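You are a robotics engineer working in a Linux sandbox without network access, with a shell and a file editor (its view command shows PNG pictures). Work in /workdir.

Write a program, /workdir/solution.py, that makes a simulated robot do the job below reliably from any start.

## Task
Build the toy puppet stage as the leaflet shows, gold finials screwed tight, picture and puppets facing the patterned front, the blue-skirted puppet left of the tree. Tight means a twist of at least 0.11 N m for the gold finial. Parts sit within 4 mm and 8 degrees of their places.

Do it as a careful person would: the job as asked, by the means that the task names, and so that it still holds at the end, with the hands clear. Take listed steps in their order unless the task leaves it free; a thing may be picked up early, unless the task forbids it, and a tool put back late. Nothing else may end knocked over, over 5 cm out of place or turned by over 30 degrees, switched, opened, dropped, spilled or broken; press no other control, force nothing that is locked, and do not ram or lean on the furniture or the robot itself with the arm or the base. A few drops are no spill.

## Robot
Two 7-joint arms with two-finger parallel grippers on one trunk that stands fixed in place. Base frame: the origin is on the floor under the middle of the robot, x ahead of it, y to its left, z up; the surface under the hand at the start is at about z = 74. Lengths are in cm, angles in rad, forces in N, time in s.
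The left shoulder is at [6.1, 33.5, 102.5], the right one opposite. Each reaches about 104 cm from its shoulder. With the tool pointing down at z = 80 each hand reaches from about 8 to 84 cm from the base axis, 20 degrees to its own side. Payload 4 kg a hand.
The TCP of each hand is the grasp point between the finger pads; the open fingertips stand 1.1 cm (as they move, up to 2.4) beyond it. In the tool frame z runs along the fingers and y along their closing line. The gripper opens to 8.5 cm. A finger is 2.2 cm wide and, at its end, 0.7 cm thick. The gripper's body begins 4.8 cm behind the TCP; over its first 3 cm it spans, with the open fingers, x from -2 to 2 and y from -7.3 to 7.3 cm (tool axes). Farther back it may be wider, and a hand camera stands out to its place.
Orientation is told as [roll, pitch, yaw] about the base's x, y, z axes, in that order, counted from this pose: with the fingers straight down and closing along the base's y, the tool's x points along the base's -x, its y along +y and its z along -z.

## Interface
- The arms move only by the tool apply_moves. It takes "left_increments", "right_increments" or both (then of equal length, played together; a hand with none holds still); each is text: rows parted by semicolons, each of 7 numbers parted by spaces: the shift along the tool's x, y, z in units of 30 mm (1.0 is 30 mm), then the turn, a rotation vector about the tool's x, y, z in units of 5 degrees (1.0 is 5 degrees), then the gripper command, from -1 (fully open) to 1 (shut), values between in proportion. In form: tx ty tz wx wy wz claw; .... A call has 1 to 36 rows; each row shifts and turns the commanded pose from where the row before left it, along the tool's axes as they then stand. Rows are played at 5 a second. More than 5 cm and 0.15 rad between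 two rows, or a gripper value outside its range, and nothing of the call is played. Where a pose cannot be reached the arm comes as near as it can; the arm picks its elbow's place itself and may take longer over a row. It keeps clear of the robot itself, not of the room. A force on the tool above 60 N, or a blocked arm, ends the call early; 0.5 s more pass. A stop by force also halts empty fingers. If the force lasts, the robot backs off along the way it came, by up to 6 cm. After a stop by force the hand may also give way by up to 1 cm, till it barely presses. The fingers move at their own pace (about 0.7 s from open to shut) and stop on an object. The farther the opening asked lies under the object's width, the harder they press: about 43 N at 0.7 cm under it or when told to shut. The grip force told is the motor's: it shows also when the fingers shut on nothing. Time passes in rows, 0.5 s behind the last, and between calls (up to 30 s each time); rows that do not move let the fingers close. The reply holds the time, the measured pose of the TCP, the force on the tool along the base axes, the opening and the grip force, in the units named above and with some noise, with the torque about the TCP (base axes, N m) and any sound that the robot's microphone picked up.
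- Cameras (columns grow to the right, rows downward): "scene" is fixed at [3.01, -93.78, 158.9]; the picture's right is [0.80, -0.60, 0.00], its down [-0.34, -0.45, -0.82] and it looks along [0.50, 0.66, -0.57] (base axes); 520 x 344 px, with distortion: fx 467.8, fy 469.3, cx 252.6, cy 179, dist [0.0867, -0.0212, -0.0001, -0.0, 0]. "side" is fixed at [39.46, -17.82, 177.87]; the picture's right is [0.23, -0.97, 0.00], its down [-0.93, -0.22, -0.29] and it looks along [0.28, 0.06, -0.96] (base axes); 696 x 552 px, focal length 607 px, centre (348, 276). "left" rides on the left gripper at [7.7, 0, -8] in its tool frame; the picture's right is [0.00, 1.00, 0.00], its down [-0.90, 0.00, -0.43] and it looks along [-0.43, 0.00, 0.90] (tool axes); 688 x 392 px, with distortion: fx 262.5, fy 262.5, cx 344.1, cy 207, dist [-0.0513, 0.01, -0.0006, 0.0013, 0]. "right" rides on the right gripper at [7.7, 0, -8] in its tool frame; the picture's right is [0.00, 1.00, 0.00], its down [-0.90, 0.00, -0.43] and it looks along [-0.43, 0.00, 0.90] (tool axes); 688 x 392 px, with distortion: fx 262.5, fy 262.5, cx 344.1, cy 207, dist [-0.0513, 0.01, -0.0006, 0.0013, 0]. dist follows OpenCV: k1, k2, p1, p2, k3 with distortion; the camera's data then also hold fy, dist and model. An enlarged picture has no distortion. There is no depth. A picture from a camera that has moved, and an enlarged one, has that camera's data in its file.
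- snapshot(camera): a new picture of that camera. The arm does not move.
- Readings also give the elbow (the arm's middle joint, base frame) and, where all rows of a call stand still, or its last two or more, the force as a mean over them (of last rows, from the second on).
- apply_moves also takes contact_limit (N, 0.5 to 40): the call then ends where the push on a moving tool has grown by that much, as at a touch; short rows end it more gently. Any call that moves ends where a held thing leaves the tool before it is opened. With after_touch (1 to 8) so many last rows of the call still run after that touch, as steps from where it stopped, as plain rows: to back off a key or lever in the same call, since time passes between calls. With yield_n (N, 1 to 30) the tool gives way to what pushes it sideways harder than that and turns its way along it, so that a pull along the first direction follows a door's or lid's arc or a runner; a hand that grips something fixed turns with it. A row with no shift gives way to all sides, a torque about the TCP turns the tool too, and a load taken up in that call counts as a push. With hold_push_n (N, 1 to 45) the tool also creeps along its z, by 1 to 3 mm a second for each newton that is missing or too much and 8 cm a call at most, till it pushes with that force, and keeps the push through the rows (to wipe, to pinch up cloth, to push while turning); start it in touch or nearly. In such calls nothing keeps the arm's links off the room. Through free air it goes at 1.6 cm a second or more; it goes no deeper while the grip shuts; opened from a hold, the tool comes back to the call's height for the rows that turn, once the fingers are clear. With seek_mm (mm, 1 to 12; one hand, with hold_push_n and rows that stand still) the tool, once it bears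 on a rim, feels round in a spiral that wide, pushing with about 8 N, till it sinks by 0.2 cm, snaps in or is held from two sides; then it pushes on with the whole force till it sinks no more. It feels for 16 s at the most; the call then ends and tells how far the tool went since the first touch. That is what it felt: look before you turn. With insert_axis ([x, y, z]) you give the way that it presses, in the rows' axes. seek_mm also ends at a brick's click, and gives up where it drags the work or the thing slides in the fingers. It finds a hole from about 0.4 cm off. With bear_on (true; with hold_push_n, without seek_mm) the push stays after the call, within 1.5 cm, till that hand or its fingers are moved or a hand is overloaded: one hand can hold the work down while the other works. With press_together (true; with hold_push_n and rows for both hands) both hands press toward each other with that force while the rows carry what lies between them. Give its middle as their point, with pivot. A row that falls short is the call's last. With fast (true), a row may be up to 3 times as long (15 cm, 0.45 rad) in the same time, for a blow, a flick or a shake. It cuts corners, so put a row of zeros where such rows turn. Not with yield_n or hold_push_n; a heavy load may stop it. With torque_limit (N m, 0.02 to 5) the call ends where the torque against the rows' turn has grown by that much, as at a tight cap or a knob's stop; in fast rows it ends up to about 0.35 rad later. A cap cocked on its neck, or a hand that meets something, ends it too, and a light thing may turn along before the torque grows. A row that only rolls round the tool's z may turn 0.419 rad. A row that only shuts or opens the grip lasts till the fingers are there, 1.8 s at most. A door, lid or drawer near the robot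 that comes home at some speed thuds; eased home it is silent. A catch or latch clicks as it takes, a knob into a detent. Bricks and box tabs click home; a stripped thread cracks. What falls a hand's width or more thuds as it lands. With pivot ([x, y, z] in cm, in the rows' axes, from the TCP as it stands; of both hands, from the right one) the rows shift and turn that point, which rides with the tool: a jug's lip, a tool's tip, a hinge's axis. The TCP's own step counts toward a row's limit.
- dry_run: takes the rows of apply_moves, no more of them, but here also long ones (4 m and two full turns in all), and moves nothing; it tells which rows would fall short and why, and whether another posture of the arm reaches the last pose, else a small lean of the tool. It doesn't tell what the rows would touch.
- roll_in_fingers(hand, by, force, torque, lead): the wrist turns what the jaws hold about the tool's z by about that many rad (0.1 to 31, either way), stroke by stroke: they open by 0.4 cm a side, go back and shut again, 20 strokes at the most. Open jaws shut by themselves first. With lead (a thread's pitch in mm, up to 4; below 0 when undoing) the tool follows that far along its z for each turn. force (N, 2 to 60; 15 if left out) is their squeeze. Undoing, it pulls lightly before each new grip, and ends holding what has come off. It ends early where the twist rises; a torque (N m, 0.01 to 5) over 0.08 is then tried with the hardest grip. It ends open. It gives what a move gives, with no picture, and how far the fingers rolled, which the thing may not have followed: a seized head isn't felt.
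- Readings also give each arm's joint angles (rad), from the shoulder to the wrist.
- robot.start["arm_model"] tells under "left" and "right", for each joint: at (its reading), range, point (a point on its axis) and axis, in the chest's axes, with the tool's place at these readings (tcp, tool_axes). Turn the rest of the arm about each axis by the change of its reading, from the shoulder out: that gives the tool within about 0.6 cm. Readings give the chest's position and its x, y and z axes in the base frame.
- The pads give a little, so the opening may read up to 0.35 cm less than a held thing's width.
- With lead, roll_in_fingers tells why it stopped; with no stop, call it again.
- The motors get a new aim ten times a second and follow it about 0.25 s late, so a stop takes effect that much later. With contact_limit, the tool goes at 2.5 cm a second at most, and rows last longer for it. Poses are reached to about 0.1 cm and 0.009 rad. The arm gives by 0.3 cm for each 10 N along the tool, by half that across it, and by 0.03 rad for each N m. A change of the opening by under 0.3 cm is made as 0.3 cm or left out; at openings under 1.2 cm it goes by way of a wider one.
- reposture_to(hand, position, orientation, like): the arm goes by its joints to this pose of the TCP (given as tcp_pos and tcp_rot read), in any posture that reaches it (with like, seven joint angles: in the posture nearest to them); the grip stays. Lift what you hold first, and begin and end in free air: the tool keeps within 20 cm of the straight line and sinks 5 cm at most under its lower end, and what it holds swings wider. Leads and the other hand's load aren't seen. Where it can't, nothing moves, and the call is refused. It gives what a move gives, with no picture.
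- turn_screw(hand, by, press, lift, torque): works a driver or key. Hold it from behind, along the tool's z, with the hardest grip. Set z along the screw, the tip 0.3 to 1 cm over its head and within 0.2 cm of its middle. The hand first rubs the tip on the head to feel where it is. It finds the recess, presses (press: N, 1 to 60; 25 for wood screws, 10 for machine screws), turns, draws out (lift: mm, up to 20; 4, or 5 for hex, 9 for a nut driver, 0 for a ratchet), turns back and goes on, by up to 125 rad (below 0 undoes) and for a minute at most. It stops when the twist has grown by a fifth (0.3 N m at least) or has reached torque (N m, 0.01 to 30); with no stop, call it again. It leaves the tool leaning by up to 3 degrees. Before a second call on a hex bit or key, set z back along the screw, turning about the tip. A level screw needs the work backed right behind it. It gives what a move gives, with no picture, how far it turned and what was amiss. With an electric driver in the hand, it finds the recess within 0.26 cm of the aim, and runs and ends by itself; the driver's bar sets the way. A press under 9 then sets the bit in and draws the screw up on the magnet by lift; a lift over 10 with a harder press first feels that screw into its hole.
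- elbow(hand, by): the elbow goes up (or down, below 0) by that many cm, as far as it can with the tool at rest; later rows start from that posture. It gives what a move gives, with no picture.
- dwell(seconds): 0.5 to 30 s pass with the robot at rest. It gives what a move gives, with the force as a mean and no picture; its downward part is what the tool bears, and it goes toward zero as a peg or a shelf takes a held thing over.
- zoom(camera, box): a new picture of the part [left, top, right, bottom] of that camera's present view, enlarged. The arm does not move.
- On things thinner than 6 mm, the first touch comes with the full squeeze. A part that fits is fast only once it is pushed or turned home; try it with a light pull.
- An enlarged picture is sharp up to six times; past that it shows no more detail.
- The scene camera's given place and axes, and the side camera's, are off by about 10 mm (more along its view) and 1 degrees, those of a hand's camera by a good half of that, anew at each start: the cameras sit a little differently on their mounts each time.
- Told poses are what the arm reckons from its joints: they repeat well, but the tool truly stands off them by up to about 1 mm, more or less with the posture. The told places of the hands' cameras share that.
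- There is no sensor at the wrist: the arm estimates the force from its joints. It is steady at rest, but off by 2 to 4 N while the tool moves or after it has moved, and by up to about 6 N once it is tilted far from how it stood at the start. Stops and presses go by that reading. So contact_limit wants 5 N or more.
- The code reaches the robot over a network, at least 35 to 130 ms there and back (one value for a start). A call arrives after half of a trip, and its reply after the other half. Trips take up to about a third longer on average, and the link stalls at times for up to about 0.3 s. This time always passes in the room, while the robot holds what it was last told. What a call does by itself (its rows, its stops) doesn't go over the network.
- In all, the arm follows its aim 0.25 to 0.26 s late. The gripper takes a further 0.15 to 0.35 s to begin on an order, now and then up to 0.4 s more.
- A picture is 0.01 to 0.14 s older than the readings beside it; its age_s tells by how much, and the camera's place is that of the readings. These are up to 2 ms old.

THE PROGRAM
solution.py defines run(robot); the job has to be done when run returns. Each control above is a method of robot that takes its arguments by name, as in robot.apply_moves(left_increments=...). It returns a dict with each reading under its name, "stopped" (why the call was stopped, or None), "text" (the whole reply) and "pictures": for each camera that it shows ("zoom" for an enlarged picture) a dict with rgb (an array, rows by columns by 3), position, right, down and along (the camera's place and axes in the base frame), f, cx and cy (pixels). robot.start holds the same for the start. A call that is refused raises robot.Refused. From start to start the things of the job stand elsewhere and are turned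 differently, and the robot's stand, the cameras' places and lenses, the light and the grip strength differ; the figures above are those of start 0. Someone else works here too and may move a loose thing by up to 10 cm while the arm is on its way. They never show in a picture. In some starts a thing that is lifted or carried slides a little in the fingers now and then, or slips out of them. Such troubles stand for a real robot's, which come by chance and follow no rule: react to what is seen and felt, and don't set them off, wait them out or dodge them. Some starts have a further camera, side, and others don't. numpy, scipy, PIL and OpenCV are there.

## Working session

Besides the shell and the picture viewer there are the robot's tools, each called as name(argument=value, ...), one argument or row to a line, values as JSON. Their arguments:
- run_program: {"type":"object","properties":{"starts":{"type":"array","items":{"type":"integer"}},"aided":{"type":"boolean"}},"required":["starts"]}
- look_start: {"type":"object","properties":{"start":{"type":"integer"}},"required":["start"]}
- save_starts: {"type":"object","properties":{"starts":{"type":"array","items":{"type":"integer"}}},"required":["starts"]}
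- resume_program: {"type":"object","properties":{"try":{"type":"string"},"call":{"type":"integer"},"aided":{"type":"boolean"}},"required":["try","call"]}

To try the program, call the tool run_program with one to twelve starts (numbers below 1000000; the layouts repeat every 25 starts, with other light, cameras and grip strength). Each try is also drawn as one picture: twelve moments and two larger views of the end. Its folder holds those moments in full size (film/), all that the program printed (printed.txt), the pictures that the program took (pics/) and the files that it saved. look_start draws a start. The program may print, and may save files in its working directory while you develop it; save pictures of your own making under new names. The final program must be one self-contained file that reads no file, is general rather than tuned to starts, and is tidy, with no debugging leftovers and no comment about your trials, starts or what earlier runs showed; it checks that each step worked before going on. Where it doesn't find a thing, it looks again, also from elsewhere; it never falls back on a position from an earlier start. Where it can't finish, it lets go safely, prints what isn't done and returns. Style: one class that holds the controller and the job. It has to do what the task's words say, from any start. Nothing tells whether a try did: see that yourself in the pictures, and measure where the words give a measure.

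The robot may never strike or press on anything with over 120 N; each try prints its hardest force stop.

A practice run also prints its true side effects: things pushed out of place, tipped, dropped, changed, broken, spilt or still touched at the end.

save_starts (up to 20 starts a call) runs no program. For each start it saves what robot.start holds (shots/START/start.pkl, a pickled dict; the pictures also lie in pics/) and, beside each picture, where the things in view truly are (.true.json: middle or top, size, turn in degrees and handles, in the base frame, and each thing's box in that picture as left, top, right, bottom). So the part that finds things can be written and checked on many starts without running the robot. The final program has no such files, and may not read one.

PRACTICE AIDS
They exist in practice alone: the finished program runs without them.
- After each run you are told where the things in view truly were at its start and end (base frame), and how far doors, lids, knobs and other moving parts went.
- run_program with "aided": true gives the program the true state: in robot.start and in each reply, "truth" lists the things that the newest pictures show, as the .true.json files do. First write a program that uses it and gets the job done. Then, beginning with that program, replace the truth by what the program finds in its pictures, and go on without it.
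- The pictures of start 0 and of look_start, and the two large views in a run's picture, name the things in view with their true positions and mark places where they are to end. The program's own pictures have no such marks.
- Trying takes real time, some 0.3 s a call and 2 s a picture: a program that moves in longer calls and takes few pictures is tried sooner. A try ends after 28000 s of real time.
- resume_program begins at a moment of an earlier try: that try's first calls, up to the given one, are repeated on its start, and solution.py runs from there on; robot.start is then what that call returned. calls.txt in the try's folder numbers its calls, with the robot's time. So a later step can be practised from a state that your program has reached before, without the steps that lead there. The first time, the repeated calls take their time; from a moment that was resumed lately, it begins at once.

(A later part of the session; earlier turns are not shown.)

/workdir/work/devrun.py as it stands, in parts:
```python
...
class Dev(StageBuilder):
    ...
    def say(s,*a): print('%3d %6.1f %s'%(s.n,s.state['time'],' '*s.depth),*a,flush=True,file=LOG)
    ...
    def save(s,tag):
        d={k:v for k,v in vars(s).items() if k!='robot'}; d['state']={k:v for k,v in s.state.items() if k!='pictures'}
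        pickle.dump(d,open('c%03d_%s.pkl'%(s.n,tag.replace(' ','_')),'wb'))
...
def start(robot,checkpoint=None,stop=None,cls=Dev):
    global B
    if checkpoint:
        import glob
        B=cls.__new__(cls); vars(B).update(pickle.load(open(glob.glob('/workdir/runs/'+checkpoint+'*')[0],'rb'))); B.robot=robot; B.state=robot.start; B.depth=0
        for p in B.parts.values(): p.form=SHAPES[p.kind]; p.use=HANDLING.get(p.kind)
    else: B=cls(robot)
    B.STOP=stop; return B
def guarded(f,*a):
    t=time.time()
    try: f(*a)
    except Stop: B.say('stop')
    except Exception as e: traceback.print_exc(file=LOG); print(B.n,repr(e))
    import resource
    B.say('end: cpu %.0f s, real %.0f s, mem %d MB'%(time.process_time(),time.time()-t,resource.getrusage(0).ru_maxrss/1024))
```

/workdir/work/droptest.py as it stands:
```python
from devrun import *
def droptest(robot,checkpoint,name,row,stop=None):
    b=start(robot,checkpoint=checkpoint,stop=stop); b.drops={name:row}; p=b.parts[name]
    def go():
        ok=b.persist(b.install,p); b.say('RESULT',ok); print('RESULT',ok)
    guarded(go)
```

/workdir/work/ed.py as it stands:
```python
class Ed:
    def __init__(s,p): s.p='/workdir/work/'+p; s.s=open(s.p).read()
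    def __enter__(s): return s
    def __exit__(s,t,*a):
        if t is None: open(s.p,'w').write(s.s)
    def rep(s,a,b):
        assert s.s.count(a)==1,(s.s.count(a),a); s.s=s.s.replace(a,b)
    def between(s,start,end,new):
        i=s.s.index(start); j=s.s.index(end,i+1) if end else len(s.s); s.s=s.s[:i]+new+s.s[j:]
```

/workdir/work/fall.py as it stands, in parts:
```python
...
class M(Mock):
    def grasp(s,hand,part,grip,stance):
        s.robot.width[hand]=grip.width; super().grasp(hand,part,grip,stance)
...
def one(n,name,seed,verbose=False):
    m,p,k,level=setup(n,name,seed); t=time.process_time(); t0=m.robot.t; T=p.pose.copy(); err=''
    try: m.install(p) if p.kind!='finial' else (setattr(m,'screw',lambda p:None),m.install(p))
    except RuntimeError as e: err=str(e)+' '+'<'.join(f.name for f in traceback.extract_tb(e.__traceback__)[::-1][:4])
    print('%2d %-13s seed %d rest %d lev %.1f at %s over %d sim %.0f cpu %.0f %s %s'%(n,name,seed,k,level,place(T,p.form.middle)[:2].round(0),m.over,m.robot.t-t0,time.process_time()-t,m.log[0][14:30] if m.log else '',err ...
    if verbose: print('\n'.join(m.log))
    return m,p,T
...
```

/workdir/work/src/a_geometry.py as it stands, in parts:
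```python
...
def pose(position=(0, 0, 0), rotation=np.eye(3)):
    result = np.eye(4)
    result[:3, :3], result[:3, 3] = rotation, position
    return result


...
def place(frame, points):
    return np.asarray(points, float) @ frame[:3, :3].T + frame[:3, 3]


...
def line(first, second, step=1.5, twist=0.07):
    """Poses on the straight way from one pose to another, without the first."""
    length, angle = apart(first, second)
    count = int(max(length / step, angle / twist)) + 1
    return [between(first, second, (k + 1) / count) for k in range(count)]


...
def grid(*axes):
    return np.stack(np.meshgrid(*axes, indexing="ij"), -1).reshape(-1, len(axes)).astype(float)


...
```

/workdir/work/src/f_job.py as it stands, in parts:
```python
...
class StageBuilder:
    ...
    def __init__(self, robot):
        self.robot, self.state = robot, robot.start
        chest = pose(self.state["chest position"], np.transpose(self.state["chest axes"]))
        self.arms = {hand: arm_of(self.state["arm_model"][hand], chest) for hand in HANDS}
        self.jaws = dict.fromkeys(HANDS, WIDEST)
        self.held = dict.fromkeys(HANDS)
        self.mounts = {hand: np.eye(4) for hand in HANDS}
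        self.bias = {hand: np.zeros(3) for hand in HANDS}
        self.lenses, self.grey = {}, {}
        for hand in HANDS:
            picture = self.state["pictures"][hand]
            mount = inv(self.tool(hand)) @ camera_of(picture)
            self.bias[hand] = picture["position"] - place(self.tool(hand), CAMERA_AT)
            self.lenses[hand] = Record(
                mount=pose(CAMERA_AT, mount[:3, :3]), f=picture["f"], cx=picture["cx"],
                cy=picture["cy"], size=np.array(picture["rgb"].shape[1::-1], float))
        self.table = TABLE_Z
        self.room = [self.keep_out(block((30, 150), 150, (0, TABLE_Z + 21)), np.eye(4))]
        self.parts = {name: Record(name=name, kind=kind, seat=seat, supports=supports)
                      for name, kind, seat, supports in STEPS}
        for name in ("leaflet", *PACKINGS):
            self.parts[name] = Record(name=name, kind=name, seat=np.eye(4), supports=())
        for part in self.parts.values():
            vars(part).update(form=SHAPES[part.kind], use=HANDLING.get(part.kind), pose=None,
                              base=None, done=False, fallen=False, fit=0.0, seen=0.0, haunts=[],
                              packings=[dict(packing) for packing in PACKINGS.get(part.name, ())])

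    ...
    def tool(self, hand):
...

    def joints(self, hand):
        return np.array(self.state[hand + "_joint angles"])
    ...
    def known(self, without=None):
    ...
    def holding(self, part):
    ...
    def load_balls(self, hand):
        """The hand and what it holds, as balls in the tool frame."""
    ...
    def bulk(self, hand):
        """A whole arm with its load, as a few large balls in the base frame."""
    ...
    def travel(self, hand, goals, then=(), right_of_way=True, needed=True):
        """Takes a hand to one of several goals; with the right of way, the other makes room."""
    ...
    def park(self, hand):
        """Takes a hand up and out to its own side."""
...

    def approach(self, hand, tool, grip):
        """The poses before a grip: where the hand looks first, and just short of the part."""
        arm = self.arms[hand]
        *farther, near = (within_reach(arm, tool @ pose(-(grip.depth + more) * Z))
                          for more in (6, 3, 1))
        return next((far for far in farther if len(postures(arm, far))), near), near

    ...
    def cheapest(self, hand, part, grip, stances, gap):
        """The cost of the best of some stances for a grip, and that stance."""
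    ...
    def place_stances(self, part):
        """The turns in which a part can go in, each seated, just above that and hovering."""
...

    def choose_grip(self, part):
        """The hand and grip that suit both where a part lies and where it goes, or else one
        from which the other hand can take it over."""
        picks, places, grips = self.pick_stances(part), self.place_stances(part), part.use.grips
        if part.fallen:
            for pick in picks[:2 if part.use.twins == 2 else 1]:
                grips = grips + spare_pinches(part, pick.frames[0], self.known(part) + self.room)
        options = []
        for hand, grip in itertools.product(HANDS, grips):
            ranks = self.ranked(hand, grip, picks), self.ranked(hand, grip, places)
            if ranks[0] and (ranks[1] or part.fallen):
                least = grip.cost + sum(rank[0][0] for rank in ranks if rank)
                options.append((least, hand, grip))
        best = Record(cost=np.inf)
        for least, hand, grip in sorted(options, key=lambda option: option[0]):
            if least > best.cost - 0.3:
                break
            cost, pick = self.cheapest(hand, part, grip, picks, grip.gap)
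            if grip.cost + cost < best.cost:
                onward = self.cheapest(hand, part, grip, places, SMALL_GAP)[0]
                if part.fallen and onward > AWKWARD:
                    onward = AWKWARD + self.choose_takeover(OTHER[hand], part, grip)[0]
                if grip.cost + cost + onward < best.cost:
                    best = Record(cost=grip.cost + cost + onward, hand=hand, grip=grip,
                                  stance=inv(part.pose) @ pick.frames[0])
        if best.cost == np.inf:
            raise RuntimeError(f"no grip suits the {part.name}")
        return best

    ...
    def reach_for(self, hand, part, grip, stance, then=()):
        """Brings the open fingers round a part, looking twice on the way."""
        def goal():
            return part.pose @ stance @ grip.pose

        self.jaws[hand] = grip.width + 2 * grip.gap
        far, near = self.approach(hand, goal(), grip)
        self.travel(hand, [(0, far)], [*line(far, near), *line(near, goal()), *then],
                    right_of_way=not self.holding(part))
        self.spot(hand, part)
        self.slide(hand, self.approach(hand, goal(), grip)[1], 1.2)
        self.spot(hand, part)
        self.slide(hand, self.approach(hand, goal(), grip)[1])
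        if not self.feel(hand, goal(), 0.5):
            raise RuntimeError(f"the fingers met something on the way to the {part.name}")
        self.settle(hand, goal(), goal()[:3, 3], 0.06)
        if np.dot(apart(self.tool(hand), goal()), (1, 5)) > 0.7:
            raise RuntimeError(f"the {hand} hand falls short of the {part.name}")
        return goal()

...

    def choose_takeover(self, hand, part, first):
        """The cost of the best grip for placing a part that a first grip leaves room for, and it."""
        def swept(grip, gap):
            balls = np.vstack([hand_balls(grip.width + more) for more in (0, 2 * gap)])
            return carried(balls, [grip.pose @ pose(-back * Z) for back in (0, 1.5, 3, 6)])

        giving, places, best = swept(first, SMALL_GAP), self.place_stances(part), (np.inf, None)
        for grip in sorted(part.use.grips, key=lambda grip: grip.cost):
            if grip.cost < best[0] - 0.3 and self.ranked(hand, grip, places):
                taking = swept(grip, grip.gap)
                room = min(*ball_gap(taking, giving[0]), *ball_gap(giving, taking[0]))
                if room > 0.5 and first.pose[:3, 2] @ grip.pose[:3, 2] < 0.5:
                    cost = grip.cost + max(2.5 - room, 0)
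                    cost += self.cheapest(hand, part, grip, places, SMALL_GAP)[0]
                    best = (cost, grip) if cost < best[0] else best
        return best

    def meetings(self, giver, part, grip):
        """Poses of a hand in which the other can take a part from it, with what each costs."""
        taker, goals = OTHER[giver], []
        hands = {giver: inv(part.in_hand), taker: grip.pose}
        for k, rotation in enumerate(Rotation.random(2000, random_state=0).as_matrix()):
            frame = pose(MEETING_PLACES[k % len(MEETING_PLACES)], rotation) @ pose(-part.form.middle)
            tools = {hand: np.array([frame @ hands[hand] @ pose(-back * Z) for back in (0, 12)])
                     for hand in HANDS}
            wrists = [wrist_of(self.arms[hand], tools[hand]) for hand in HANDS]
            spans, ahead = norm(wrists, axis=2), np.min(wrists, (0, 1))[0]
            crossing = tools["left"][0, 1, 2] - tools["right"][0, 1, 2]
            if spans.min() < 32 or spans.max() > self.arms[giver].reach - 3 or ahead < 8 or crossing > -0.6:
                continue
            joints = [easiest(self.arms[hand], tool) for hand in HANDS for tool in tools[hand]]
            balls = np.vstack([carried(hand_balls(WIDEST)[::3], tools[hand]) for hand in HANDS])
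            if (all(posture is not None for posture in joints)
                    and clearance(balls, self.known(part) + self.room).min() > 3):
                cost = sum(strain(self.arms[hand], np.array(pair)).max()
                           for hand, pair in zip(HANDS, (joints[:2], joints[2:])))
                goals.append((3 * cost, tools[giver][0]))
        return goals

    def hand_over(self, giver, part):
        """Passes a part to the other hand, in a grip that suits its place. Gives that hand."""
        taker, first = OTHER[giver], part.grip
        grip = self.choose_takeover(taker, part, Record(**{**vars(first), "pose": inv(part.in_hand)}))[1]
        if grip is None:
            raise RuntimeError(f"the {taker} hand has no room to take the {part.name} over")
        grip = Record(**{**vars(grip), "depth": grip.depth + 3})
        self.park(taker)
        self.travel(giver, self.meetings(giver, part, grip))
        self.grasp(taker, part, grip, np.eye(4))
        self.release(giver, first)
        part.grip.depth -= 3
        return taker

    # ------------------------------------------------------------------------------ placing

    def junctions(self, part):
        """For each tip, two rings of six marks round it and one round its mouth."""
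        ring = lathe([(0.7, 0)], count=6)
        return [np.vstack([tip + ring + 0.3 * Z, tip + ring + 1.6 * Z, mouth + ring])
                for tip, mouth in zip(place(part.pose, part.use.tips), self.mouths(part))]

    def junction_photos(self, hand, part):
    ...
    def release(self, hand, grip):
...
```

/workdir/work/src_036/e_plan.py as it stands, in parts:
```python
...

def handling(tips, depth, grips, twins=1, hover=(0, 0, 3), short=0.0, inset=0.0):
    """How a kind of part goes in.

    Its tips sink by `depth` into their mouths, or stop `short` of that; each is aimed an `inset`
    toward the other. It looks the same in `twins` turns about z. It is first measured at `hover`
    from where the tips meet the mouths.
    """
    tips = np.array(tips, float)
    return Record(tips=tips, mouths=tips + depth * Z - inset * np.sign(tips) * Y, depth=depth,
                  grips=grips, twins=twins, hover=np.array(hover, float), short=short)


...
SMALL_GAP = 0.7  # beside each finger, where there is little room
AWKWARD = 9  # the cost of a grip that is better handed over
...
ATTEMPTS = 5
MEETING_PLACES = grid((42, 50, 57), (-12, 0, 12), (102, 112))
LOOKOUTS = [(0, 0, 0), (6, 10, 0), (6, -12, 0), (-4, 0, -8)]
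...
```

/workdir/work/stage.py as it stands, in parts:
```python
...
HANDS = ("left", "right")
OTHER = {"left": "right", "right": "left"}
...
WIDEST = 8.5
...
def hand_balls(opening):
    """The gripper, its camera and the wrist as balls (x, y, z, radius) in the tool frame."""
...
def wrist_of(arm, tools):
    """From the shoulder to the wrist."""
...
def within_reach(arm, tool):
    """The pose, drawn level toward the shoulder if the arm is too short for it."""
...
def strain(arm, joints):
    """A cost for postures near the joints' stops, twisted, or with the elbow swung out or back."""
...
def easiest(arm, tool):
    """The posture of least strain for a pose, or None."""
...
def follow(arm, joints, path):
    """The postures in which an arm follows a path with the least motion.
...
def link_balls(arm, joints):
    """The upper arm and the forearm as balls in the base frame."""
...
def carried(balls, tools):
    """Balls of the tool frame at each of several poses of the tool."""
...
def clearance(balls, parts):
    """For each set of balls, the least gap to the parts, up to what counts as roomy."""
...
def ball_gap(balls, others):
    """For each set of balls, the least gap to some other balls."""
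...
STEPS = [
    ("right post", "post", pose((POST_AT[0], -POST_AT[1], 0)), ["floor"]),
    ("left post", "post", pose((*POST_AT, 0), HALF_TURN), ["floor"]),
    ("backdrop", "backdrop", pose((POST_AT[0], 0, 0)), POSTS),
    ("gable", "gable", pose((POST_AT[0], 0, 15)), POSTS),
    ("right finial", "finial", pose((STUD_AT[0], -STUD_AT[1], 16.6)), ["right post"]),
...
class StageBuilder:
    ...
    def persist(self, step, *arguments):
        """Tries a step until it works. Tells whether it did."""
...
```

```bash
cd /workdir/work; export OMP_NUM_THREADS=1 OPENBLAS_NUM_THREADS=1; python - <<'E'
from ed import Ed
with Ed('src/e_plan.py') as e:
    e.rep('''def handling(tips, depth''','''def takeover(held_at, width, options):
    """The best of some (cost, grip) options that a hand at a pose on the part leaves room for."""
    def swept(tool, width, gap):
        balls = np.vstack([hand_balls(width + more) for more in (0, 2 * gap)])
        return carried(balls, [tool @ pose(-back * Z) for back in (0, 1.5, 3, 6)])

    giving, best = swept(held_at, width, SMALL_GAP), (np.inf, None)
    for cost, grip in options:
        if cost < best[0] - 0.3 and held_at[:3, 2] @ grip.pose[:3, 2] < 0.5:
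            taking = swept(grip.pose, grip.width, grip.gap)
            room = min(*ball_gap(taking, giving[0]), *ball_gap(giving, taking[0]))
            if room > 0.5 and cost + max(2.5 - room, 0) < best[0]:
                best = cost + max(2.5 - room, 0), grip
    return best


def handling(tips, depth''')
with Ed('src/f_job.py') as e:
    e.rep('''    def choose_grip(self, part):''','''    def placing_grips(self, hand, part):
        """The grips in which a hand can place a part, each with its cost; the cheapest first."""
        places = self.place_stances(part)
        return sorted(((grip.cost + self.cheapest(hand, part, grip, places, SMALL_GAP)[0], grip)
                       for grip in part.use.grips), key=lambda option: option[0])

    def choose_grip(self, part):''')
    e.rep('''        if part.fallen:
            for pick in picks[:2''','''        if part.fallen:
            takers = {hand: self.placing_grips(OTHER[hand], part) for hand in HANDS}
            for pick in picks[:2''')
    e.rep("onward = AWKWARD + self.choose_takeover(OTHER[hand], part, grip)[0]","onward = AWKWARD + takeover(grip.pose, grip.width, takers[hand])[0]")
    e.between("    def choose_takeover(","    def meetings(","")
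    e.rep('''        grip = self.choose_takeover(taker, part, Record(**{**vars(first), "pose": inv(part.in_hand)}))[1]
''','''        grip = takeover(inv(part.in_hand), first.width, self.placing_grips(taker, part))[1]
''')
E
sh mk.sh; cat > t12.py <<'E'
from fall import *
m,p,T=one(2,'trunk',2,True)
h=OTHER[m.holding(p)]; g=takeover(inv(p.in_hand),p.grip.width,m.placing_grips(h,p))[1]
goal=p.pose@g.pose; print(p.pose, goal, m.tool(OTHER[h]), m.joints(h), m.joints(OTHER[h]))
g=Record(**{**vars(g),'depth':g.depth+3}); far,near=m.approach(h,goal,g)
for T in (far,near,goal):
    b=carried(m.load_balls(h),T); print(clearance(b,m.known()+m.room),ball_gap(b[:,::3],m.bulk(OTHER[h])),easiest(m.arms[h],T), ball_gap(link_balls(m.arms[h],easiest(m.arms[h],T)),m.bulk(OTHER[h])))
E
python t12.py
```

```text
 2 trunk         seed 2 rest 2 lev 0.0 at [ 49. -22.] over 1 sim 19 cpu 18 left  cost 18.2  the right hand has no clear way travel<reach_for<grasp<grasp
trunk         left  cost 18.2 at [1. 7. 0.] z [-1. -0.  0.] cam [ 0. -1.  0.]  17.8s
[[ -0.685  -0.691  -0.232  50.   ]
 [ -0.013   0.33   -0.944 -11.998]
 [  0.728  -0.644  -0.235 112.   ]
 [  0.      0.      0.      1.   ]] [[ -0.691  -0.685   0.232  49.678]
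 [  0.33   -0.013   0.944 -13.311]
 [ -0.644   0.728   0.235 111.674]
 [  0.      0.      0.      1.   ]] [[  0.691  -0.232   0.685  44.456]
 [ -0.33   -0.944   0.013  -9.703]
 [  0.644  -0.235  -0.728 108.25 ]
 [  0.      0.      0.      1.   ]] [-0.623  0.532 -0.671  1.228  0.322  1.486  2.636] [ 1.447  0.418  0.387  1.506  0.633  0.989 -1.074]
[4.] [8.182] [-0.837  0.849 -0.405  2.036 -1.259  1.615 -1.224] 25.90659174493741
[4.] [5.453] [-0.729  0.811 -0.42   2.077 -1.377  1.57  -1.197] 24.38933390026063
[1.22] [-0.086] [-0.417  0.73  -0.226  2.099  1.549 -1.655  1.966] 19.473382443239245
```

```bash
cd /workdir/work; export OMP_NUM_THREADS=1 OPENBLAS_NUM_THREADS=1; python - <<'E'
from ed import Ed
with Ed('src/f_job.py') as e:
    e.rep('''    def approach(self, hand, tool, grip):
        """The poses before a grip: where the hand looks first, and just short of the part."""
        arm = self.arms[hand]
        *farther, near = (within_reach(arm, tool @ pose(-(grip.depth + more) * Z))
                          for more in (6, 3, 1))''','''    def approach(self, hand, tool, grip, spare=0):
        """The poses before a grip: where the hand looks first, and just short of the part."""
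        arm = self.arms[hand]
        *farther, near = (within_reach(arm, tool @ pose(-(grip.depth + spare + more) * Z))
                          for more in (6, 3, 1))''')
    e.rep('''        self.jaws[hand] = grip.width + 2 * grip.gap
        far, near = self.approach(hand, goal(), grip)
        self.travel(hand, [(0, far)], [*line(far, near), *line(near, goal()), *then],
                    right_of_way=not self.holding(part))
''','''        self.jaws[hand], offered = grip.width + 2 * grip.gap, bool(self.holding(part))
        far, near = self.approach(hand, goal(), grip, 3 * offered)
        self.travel(hand, [(0, far)], [*line(far, near), *line(near, goal()), *then], not offered)
''')
    e.between("    def meetings(","    # ------------------------------------------------------------------------------ placing",'''    def meeting_cost(self, hand, tool):
        """What it costs a hand to come straight up to a pose in free air; infinite if it cannot."""
        arm, path = self.arms[hand], line(tool, tool @ pose(-13 * Z))
        wrists = wrist_of(arm, np.array([tool, path[-1]]))
        spans = norm(wrists, axis=1)
        if spans.min() < 32 or spans.max() > arm.reach - 3 or wrists[:, 0].min() < 8:
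            return np.inf
        joints = easiest(arm, path[-1])
        trail = None if joints is None else follow(arm, joints, [*path[::-1], tool])
        balls = carried(hand_balls(WIDEST)[::3], [tool, path[-1]])
        if trail is None or clearance(balls, self.known() + self.room).min() < 3:
            return np.inf
        return strain(arm, trail).max()

    def meetings(self, giver, part, grip):
        """Poses of a hand in which the other can take a part from it, with what each costs."""
        goals = []
        for rotation in Rotation.from_quat(self.dice.normal(size=(1500, 4))).as_matrix():
            frame = pose(self.dice.uniform(*MEETING_SPACE), rotation) @ pose(-part.form.middle)
            tools = {giver: frame @ inv(part.in_hand), OTHER[giver]: frame @ grip.pose}
            if tools["left"][1, 2] < tools["right"][1, 2] - 0.6:
                cost = sum(self.meeting_cost(hand, tool) for hand, tool in tools.items())
                if cost < np.inf:
                    goals.append((3 * cost, tools[giver]))
        return goals

    def hand_over(self, giver, part):
        """Passes a part to the other hand, in a grip that suits its place. Gives that hand."""
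        taker, first = OTHER[giver], part.grip
        grip = takeover(inv(part.in_hand), first.width, self.placing_grips(taker, part))[1]
        if grip is None:
            raise RuntimeError(f"the {taker} hand has no room to take the {part.name} over")
        self.park(taker)
        self.travel(giver, self.meetings(giver, part, grip))
        self.grasp(taker, part, grip, np.eye(4))
        self.release(giver, first)
        return taker

''')
    e.rep('''        self.lenses, self.grey = {}, {}
''','''        self.lenses, self.grey, self.dice = {}, {}, np.random.default_rng(0)
''')
    e.rep("clearance(balls, self.known() + self.room).min() < 3:\n            return np.inf\n        return strain","clearance(balls, self.known(self.held[giver]) + self.room).min() < 3:\n            return np.inf\n        return strain") if False else None
    e.rep('''    def meeting_cost(self, hand, tool):''','''    def meeting_cost(self, hand, tool, part):''')
    e.rep("clearance(balls, self.known() + self.room).min() < 3:\n            return np.inf","clearance(balls, self.known(part) + self.room).min() < 3:\n            return np.inf")
    e.rep("self.meeting_cost(hand, tool) for","self.meeting_cost(hand, tool, part) for")
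with Ed('src/e_plan.py') as e:
    e.rep("MEETING_PLACES = grid((42, 50, 57), (-12, 0, 12), (102, 112))","MEETING_SPACE = (42, -12, 102), (57, 12, 112)")
with Ed('devrun.py') as e:
    e.rep("B.robot=robot; B.state=robot.start; B.depth=0","B.robot=robot; B.state=robot.start; B.depth=0; B.dice=np.random.default_rng(0)")
with Ed('t.py') as e:
    e.rep("    return B\n","    B.dice=np.random.default_rng(0)\n    return B\n")
E
sh mk.sh; timeout 570 python fall.py "trunk,left finial" "range(10)" > o1.txt 2>&1 & timeout 570 python fall.py "gable,right trestle,red puppet,left post" "range(10,20)" > o2.txt 2>&1; wait; cat o1.txt o2.txt | cut -c1-200
```

```text
 0 trunk         seed 0 rest 6 lev 0.0 at [ 57. -26.] over 1 sim 69 cpu 12 right cost 19.3  ok
 1 trunk         seed 1 rest 2 lev 0.0 at [ 52. -13.] over 1 sim 94 cpu 23 left  cost 18.2  ok
 2 trunk         seed 2 rest 2 lev 0.0 at [ 49. -22.] over 1 sim 91 cpu 14 left  cost 18.2  ok
 3 trunk         seed 3 rest 6 lev 0.0 at [ 54. -28.] over 1 sim 93 cpu 13 left  cost 18.4  ok
 4 trunk         seed 4 rest 7 lev 2.4 at [ 63. -12.] over 0 sim 0 cpu 1  no grip suits the trunk choose_grip<choose_grip<pick<install
 5 trunk         seed 5 rest 6 lev 0.0 at [ 50. -26.] over 1 sim 93 cpu 14 left  cost 18.2  ok
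 6 trunk         seed 6 rest 4 lev 0.0 at [ 52. -30.] over 1 sim 76 cpu 11 right cost 17.4  ok
 7 trunk         seed 7 rest 4 lev 0.0 at [ 49. -30.] over 1 sim 98 cpu 16 left  cost 16.9  ok
 8 trunk         seed 8 rest 2 lev 2.2 at [ 56. -26.] over 1 sim 86 cpu 9 left  cost 15.9  ok
 9 trunk         seed 9 rest 6 lev 2.4 at [ 63. -13.] over 1 sim 99 cpu 11 left  cost 17.9  ok
 0 left finial   seed 0 rest 1 lev 0.0 at [63. 22.] over 0 sim 40 cpu 3 left  cost  6.6  ok
 1 left finial   seed 1 rest 0 lev 2.4 at [75. -4.] over 0 sim 0 cpu 1  no grip suits the left finial choose_grip<choose_grip<pick<install
 2 left finial   seed 2 rest 1 lev 0.0 at [63.  7.] over 0 sim 44 cpu 3 left  cost  6.6  ok
 3 left finial   seed 3 rest 1 lev 0.0 at [62. 17.] over 0 sim 39 cpu 3 left  cost  5.1  ok
 4 left finial   seed 4 rest 1 lev 2.2 at [80. 18.] over 0 sim 39 cpu 2 left  cost  6.9  ok
 5 left finial   seed 5 rest 1 lev 0.0 at [69.  9.] over 0 sim 0 cpu 2  no grip suits the left finial choose_grip<choose_grip<pick<install
 6 left finial   seed 6 rest 0 lev 0.0 at [50. 20.] over 0 sim 42 cpu 3 left  cost  3.9  ok
 7 left finial   seed 7 rest 1 lev 2.4 at [71. -1.] over 0 sim 0 cpu 2  no grip suits the left finial choose_grip<choose_grip<pick<install
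 8 left finial   seed 8 rest 1 lev 2.4 at [67. -1.] over 0 sim 40 cpu 3 left  cost  5.1  ok
 9 left finial   seed 9 rest 0 lev 0.0 at [63. 25.] over 0 sim 41 cpu 3 left  cost  3.9  ok
10 gable         seed 10 rest 0 lev 2.4 at [63. -4.] over 0 sim 73 cpu 2 right cost  2.0  ok
11 gable         seed 11 rest 0 lev 2.4 at [66. -9.] over 0 sim 0 cpu 0  no grip suits the gable choose_grip<choose_grip<pick<install
12 gable         seed 12 rest 1 lev 2.4 at [ 64. -14.] over 1 sim 89 cpu 6 left  cost 14.5  ok
13 gable         seed 13 rest 1 lev 2.4 at [ 66. -10.] over 1 sim 87 cpu 6 left  cost 16.4  ok
14 gable         seed 14 rest 1 lev 2.4 at [64. -7.] over 1 sim 89 cpu 6 left  cost 14.4  ok
15 gable         seed 15 rest 1 lev 2.4 at [ 67. -11.] over 1 sim 88 cpu 6 left  cost 15.6  ok
16 gable         seed 16 rest 0 lev 2.4 at [ 64. -11.] over 0 sim 71 cpu 2 right cost  2.2  ok
17 gable         seed 17 rest 1 lev 2.4 at [ 66. -10.] over 1 sim 91 cpu 6 left  cost 18.3  ok
18 gable         seed 18 rest 0 lev 2.4 at [69. -6.] over 0 sim 66 cpu 2 right cost  2.6  ok
19 gable         seed 19 rest 0 lev 2.4 at [64. -4.] over 0 sim 70 cpu 2 right cost  2.0  ok
10 right trestle seed 10 rest 2 lev 0.0 at [64. 12.] over 1 sim 72 cpu 7 left  cost 14.0  ok
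11 right trestle seed 11 rest 0 lev 0.0 at [ 54. -10.] over 0 sim 32 cpu 2 left  cost  6.9  ok
12 right trestle seed 12 rest 1 lev 2.4 at [ 67. -14.] over 0 sim 0 cpu 1  no grip suits the right trestle choose_grip<choose_grip<pick<install
13 right trestle seed 13 rest 2 lev 2.4 at [ 69. -14.] over 0 sim 0 cpu 2  no grip suits the right trestle choose_grip<choose_grip<pick<install
14 right trestle seed 14 rest 0 lev 2.4 at [ 61. -13.] over 0 sim 36 cpu 2 left  cost  6.9  ok
15 right trestle seed 15 rest 2 lev 0.0 at [ 57. -19.] over 1 sim 69 cpu 6 left  cost 16.4  ok
16 right trestle seed 16 rest 1 lev 2.4 at [69. -7.] over 0 sim 50 cpu 2 right cost  3.7  ok
17 right trestle seed 17 rest 2 lev 2.4 at [69. -2.] over 1 sim 113 cpu 4 left  cost 14.4  ok
18 right trestle seed 18 rest 2 lev 2.4 at [ 65. -15.] over 1 sim 73 cpu 5 left  cost 14.4  ok
19 right trestle seed 19 rest 1 lev 2.4 at [ 65. -20.] over 0 sim 212 cpu 3 right cost  4.9  ok
10 red puppet    seed 10 rest 6 lev 2.2 at [ 57. -40.] over 0 sim 40 cpu 2 right cost  4.2  ok
11 red puppet    seed 11 rest 1 lev 2.2 at [ 69. -34.] over 1 sim 65 cpu 3 right cost 15.6  ok
12 red puppet    seed 12 rest 6 lev 2.2 at [ 74. -41.] over 0 sim 43 cpu 2 right cost  5.7  ok
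13 red puppet    seed 13 rest 5 lev 0.0 at [ 52. -21.] over 1 sim 184 cpu 5 left  cost 13.8  ok
14 red puppet    seed 14 rest 6 lev 0.0 at [ 57. -16.] over 0 sim 0 cpu 1  no grip suits the red puppet choose_grip<choose_grip<pick<install
15 red puppet    seed 15 rest 7 lev 0.0 at [ 55. -26.] over 1 sim 60 cpu 3 right cost 15.8  ok
16 red puppet    seed 16 rest 4 lev 2.2 at [ 55. -50.] over 1 sim 76 cpu 5 left  cost 14.9  ok
17 red puppet    seed 17 rest 5 lev 2.2 at [ 59. -49.] over 1 sim 71 cpu 3 right cost 15.7  ok
18 red puppet    seed 18 rest 3 lev 2.4 at [ 60. -23.] over 1 sim 74 cpu 4 left  cost 16.2  ok
19 red puppet    seed 19 rest 3 lev 2.2 at [ 61. -38.] over 1 sim 73 cpu 4 right cost 15.7  ok
10 left post     seed 10 rest 3 lev 2.2 at [77.  8.] over 1 sim 20 cpu 6 left  cost 14.9  the right hand has no clear way travel<reach_for<grasp<grasp
11 left post     seed 11 rest 3 lev 2.4 at [78. 19.] over 1 sim 82 cpu 6 right cost 16.8  ok
12 left post     seed 12 rest 1 lev 2.2 at [84. 13.] over 1 sim 78 cpu 6 left  cost 15.2  ok
13 left post     seed 13 rest 3 lev 2.2 at [81. 21.] over 0 sim 48 cpu 5 left  cost  7.4  ok
14 left post     seed 14 rest 0 lev 2.4 at [74. -1.] over 1 sim 77 cpu 7 left  cost 16.1  ok
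15 left post     seed 15 rest 3 lev 2.4 at [68. -0.] over 0 sim 38 cpu 7 left  cost  7.2  ok
16 left post     seed 16 rest 2 lev 2.2 at [82. 20.] over 1 sim 73 cpu 6 left  cost 16.7  ok
/workdir/work/stage.py:1191: UserWarning: Gimbal lock detected. Setting third angle to zero since it is not possible to uniquely determine all angles.
  self.state = reply = {**self.state, **getattr(self.robot, control)(**arguments)}
17 left post     seed 17 rest 2 lev 2.2 at [75. 13.] over 0 sim 54 cpu 4 left  cost  7.3  ok
18 left post     seed 18 rest 0 lev 2.2 at [76. 18.] over 1 sim 71 cpu 9 left  cost 14.3  ok
19 left post     seed 19 rest 2 lev 2.2 at [75. 12.] over 0 sim 48 cpu 6 left  cost  9.8  ok
```

```bash
cd /workdir/runs; for d in 030_* 031_* 032_* 037_*; do echo $d $(tail -1 $d/log.txt | cut -c1-80) $(stat -c %y $d/log.txt | cut -c12-19) $(stat -c %y $d/views/0*[0-9].pkl | sort | head -1 | cut -c12-19); done
```

```text
030_start10 835 1251.6 end: cpu 83 s, real 2152 s, mem 186 MB 12:11:42 11:36:04
030_start11 1004 1453.4 end: cpu 118 s, real 2468 s, mem 214 MB 12:17:39 11:36:39
030_start13 942 1292.3 end: cpu 105 s, real 2316 s, mem 205 MB 12:14:27 11:35:58
030_start14 824 1097.5 end: cpu 76 s, real 1983 s, mem 200 MB 12:08:54 11:36:04
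030_start15 768 1151.3 end: cpu 74 s, real 1916 s, mem 190 MB 12:08:27 11:36:36
030_start16 787 1096.4 end: cpu 80 s, real 1886 s, mem 184 MB 12:07:58 11:36:38
030_start17 725 1063.9 end: cpu 69 s, real 1829 s, mem 184 MB 12:07:02 11:36:38
030_start18 400 489.5 end: cpu 74 s, real 976 s, mem 176 MB 11:52:04 11:35:55
031_start19 942 1313.8 end: cpu 88 s, real 2272 s, mem 216 MB 13:08:29 12:30:43
031_start20 934 1308.2 end: cpu 88 s, real 2127 s, mem 187 MB 13:06:32 12:31:11
031_start21 898 1232.8 end: cpu 79 s, real 2087 s, mem 180 MB 13:05:25 12:30:42
031_start22 892 1279.2 end: cpu 84 s, real 2086 s, mem 186 MB 13:05:53 12:31:11
031_start23 85 124.6 end: cpu 14 s, real 167 s, mem 156 MB 12:33:25 12:30:43
031_start24 358 477.9 end: cpu 66 s, real 748 s, mem 184 MB 12:43:37 12:31:14
031_start25 359 355.6 end: cpu 46 s, real 682 s, mem 214 MB 12:42:32 12:31:14
031_start43 865 1255.8 end: cpu 80 s, real 2152 s, mem 185 MB 13:06:30 12:30:42
032_start101 128 186.3 end: cpu 12 s, real 254 s, mem 156 MB 13:20:42 13:16:32
032_start102 128 202.0 end: cpu 13 s, real 265 s, mem 157 MB 13:20:49 13:16:29
032_start103 127 192.6 end: cpu 13 s, real 271 s, mem 156 MB 13:20:17 13:16:00
032_start104 134 213.7 end: cpu 14 s, real 280 s, mem 157 MB 13:21:03 13:16:28
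032_start105 128 212.8 end: cpu 18 s, real 277 s, mem 156 MB 13:21:04 13:16:34
032_start106 108 195.5 end: cpu 14 s, real 273 s, mem 156 MB 13:19:39 13:15:10
032_start107 130 205.8 end: cpu 14 s, real 285 s, mem 156 MB 13:20:31 13:15:51
032_start108 133 215.8 end: cpu 14 s, real 288 s, mem 161 MB 13:20:31 13:15:48
032_start109 88 136.7 end: cpu 14 s, real 212 s, mem 156 MB 13:19:18 13:15:53
032_start110 115 170.8 end: cpu 12 s, real 261 s, mem 156 MB 13:19:27 13:15:10
032_start111 137 208.6 end: cpu 13 s, real 296 s, mem 156 MB 13:20:02 13:15:22
032_start112 127 187.9 end: cpu 12 s, real 279 s, mem 156 MB 13:19:45 13:15:13
037_start105 1074 1466.0 end: cpu 113 s, real 2263 s, mem 191 MB 15:32:42 14:55:04
037_start12 898 1223.0 end: cpu 88 s, real 1941 s, mem 205 MB 15:27:20 14:55:03
037_start20 923 1317.2 end: cpu 86 s, real 2024 s, mem 190 MB 15:28:40 14:55:02
037_start228 924 1311.4 end: cpu 87 s, real 2024 s, mem 192 MB 15:28:43 14:55:10
```

```bash
cd /workdir; cat >> work/droptest.py <<'E'
def ticket(tag):
    for k in range(99):
        try: os.makedirs('/tmp/tickets/%s/%d'%(tag,k)); return k
        except FileExistsError: pass
class NoScrew(Dev):
    def screw(s,part): pass
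import devrun; devrun.NoScrew=NoScrew
def scenario(robot,tag,plans):
    k=ticket(tag); names,drops=plans[k%len(plans)]; b=start(robot,cls=NoScrew); rng=np.random.default_rng(k+len(tag)*100)
    b.drops={n:int(rng.integers(2,6)) for n in drops}; b.say('SCENARIO',k,b.drops)
    def go():
        if not b.persist(b.survey): return
        for n in names:
            p=b.parts[n]; need=list(p.supports)+(['gable'] if p.kind=='finial' else [])
            if all(q=='floor' or b.parts[q].done for q in need):
                ok=b.persist(b.install,p); b.say('RESULT',n,ok); print('RESULT',n,ok)
                if not ok:
                    for h in HANDS: b.persist(b.withdraw,h)
                    p.kind0=p.pose
                    if p.pose is None: b.missing=lambda old=b.missing,p=p:[q for q in old() if q is not p]
    guarded(go)
ALL=[n for n,*_ in STEPS]; EARLY=ALL[:6]; LATE=ALL[:4]+ALL[6:]
E
python - <<'E'
import sys; sys.path.insert(0,'/workdir/work')
from ed import Ed
with Ed('devrun.py') as e: e.rep("if k!='robot'}","if k not in('robot','missing')}")
E
cat > solution.py <<'E'
import sys; sys.path.insert(0,'/workdir/work')
from droptest import *
def run(robot):
    scenario(robot,'a',[(EARLY,['right post','gable','left finial','right finial']),
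        (LATE,['right trestle','trunk','tree','blue puppet']),
        (LATE,['left trestle','trunk','red puppet','blue puppet']),
        (EARLY,['left post','gable','left finial','right finial']),
        (LATE,['right trestle','left trestle','tree','red puppet']),
        (LATE,['gable','trunk','tree','red puppet'])])
E
cp -r work/src work/src_039
```

```text
(no output)
```

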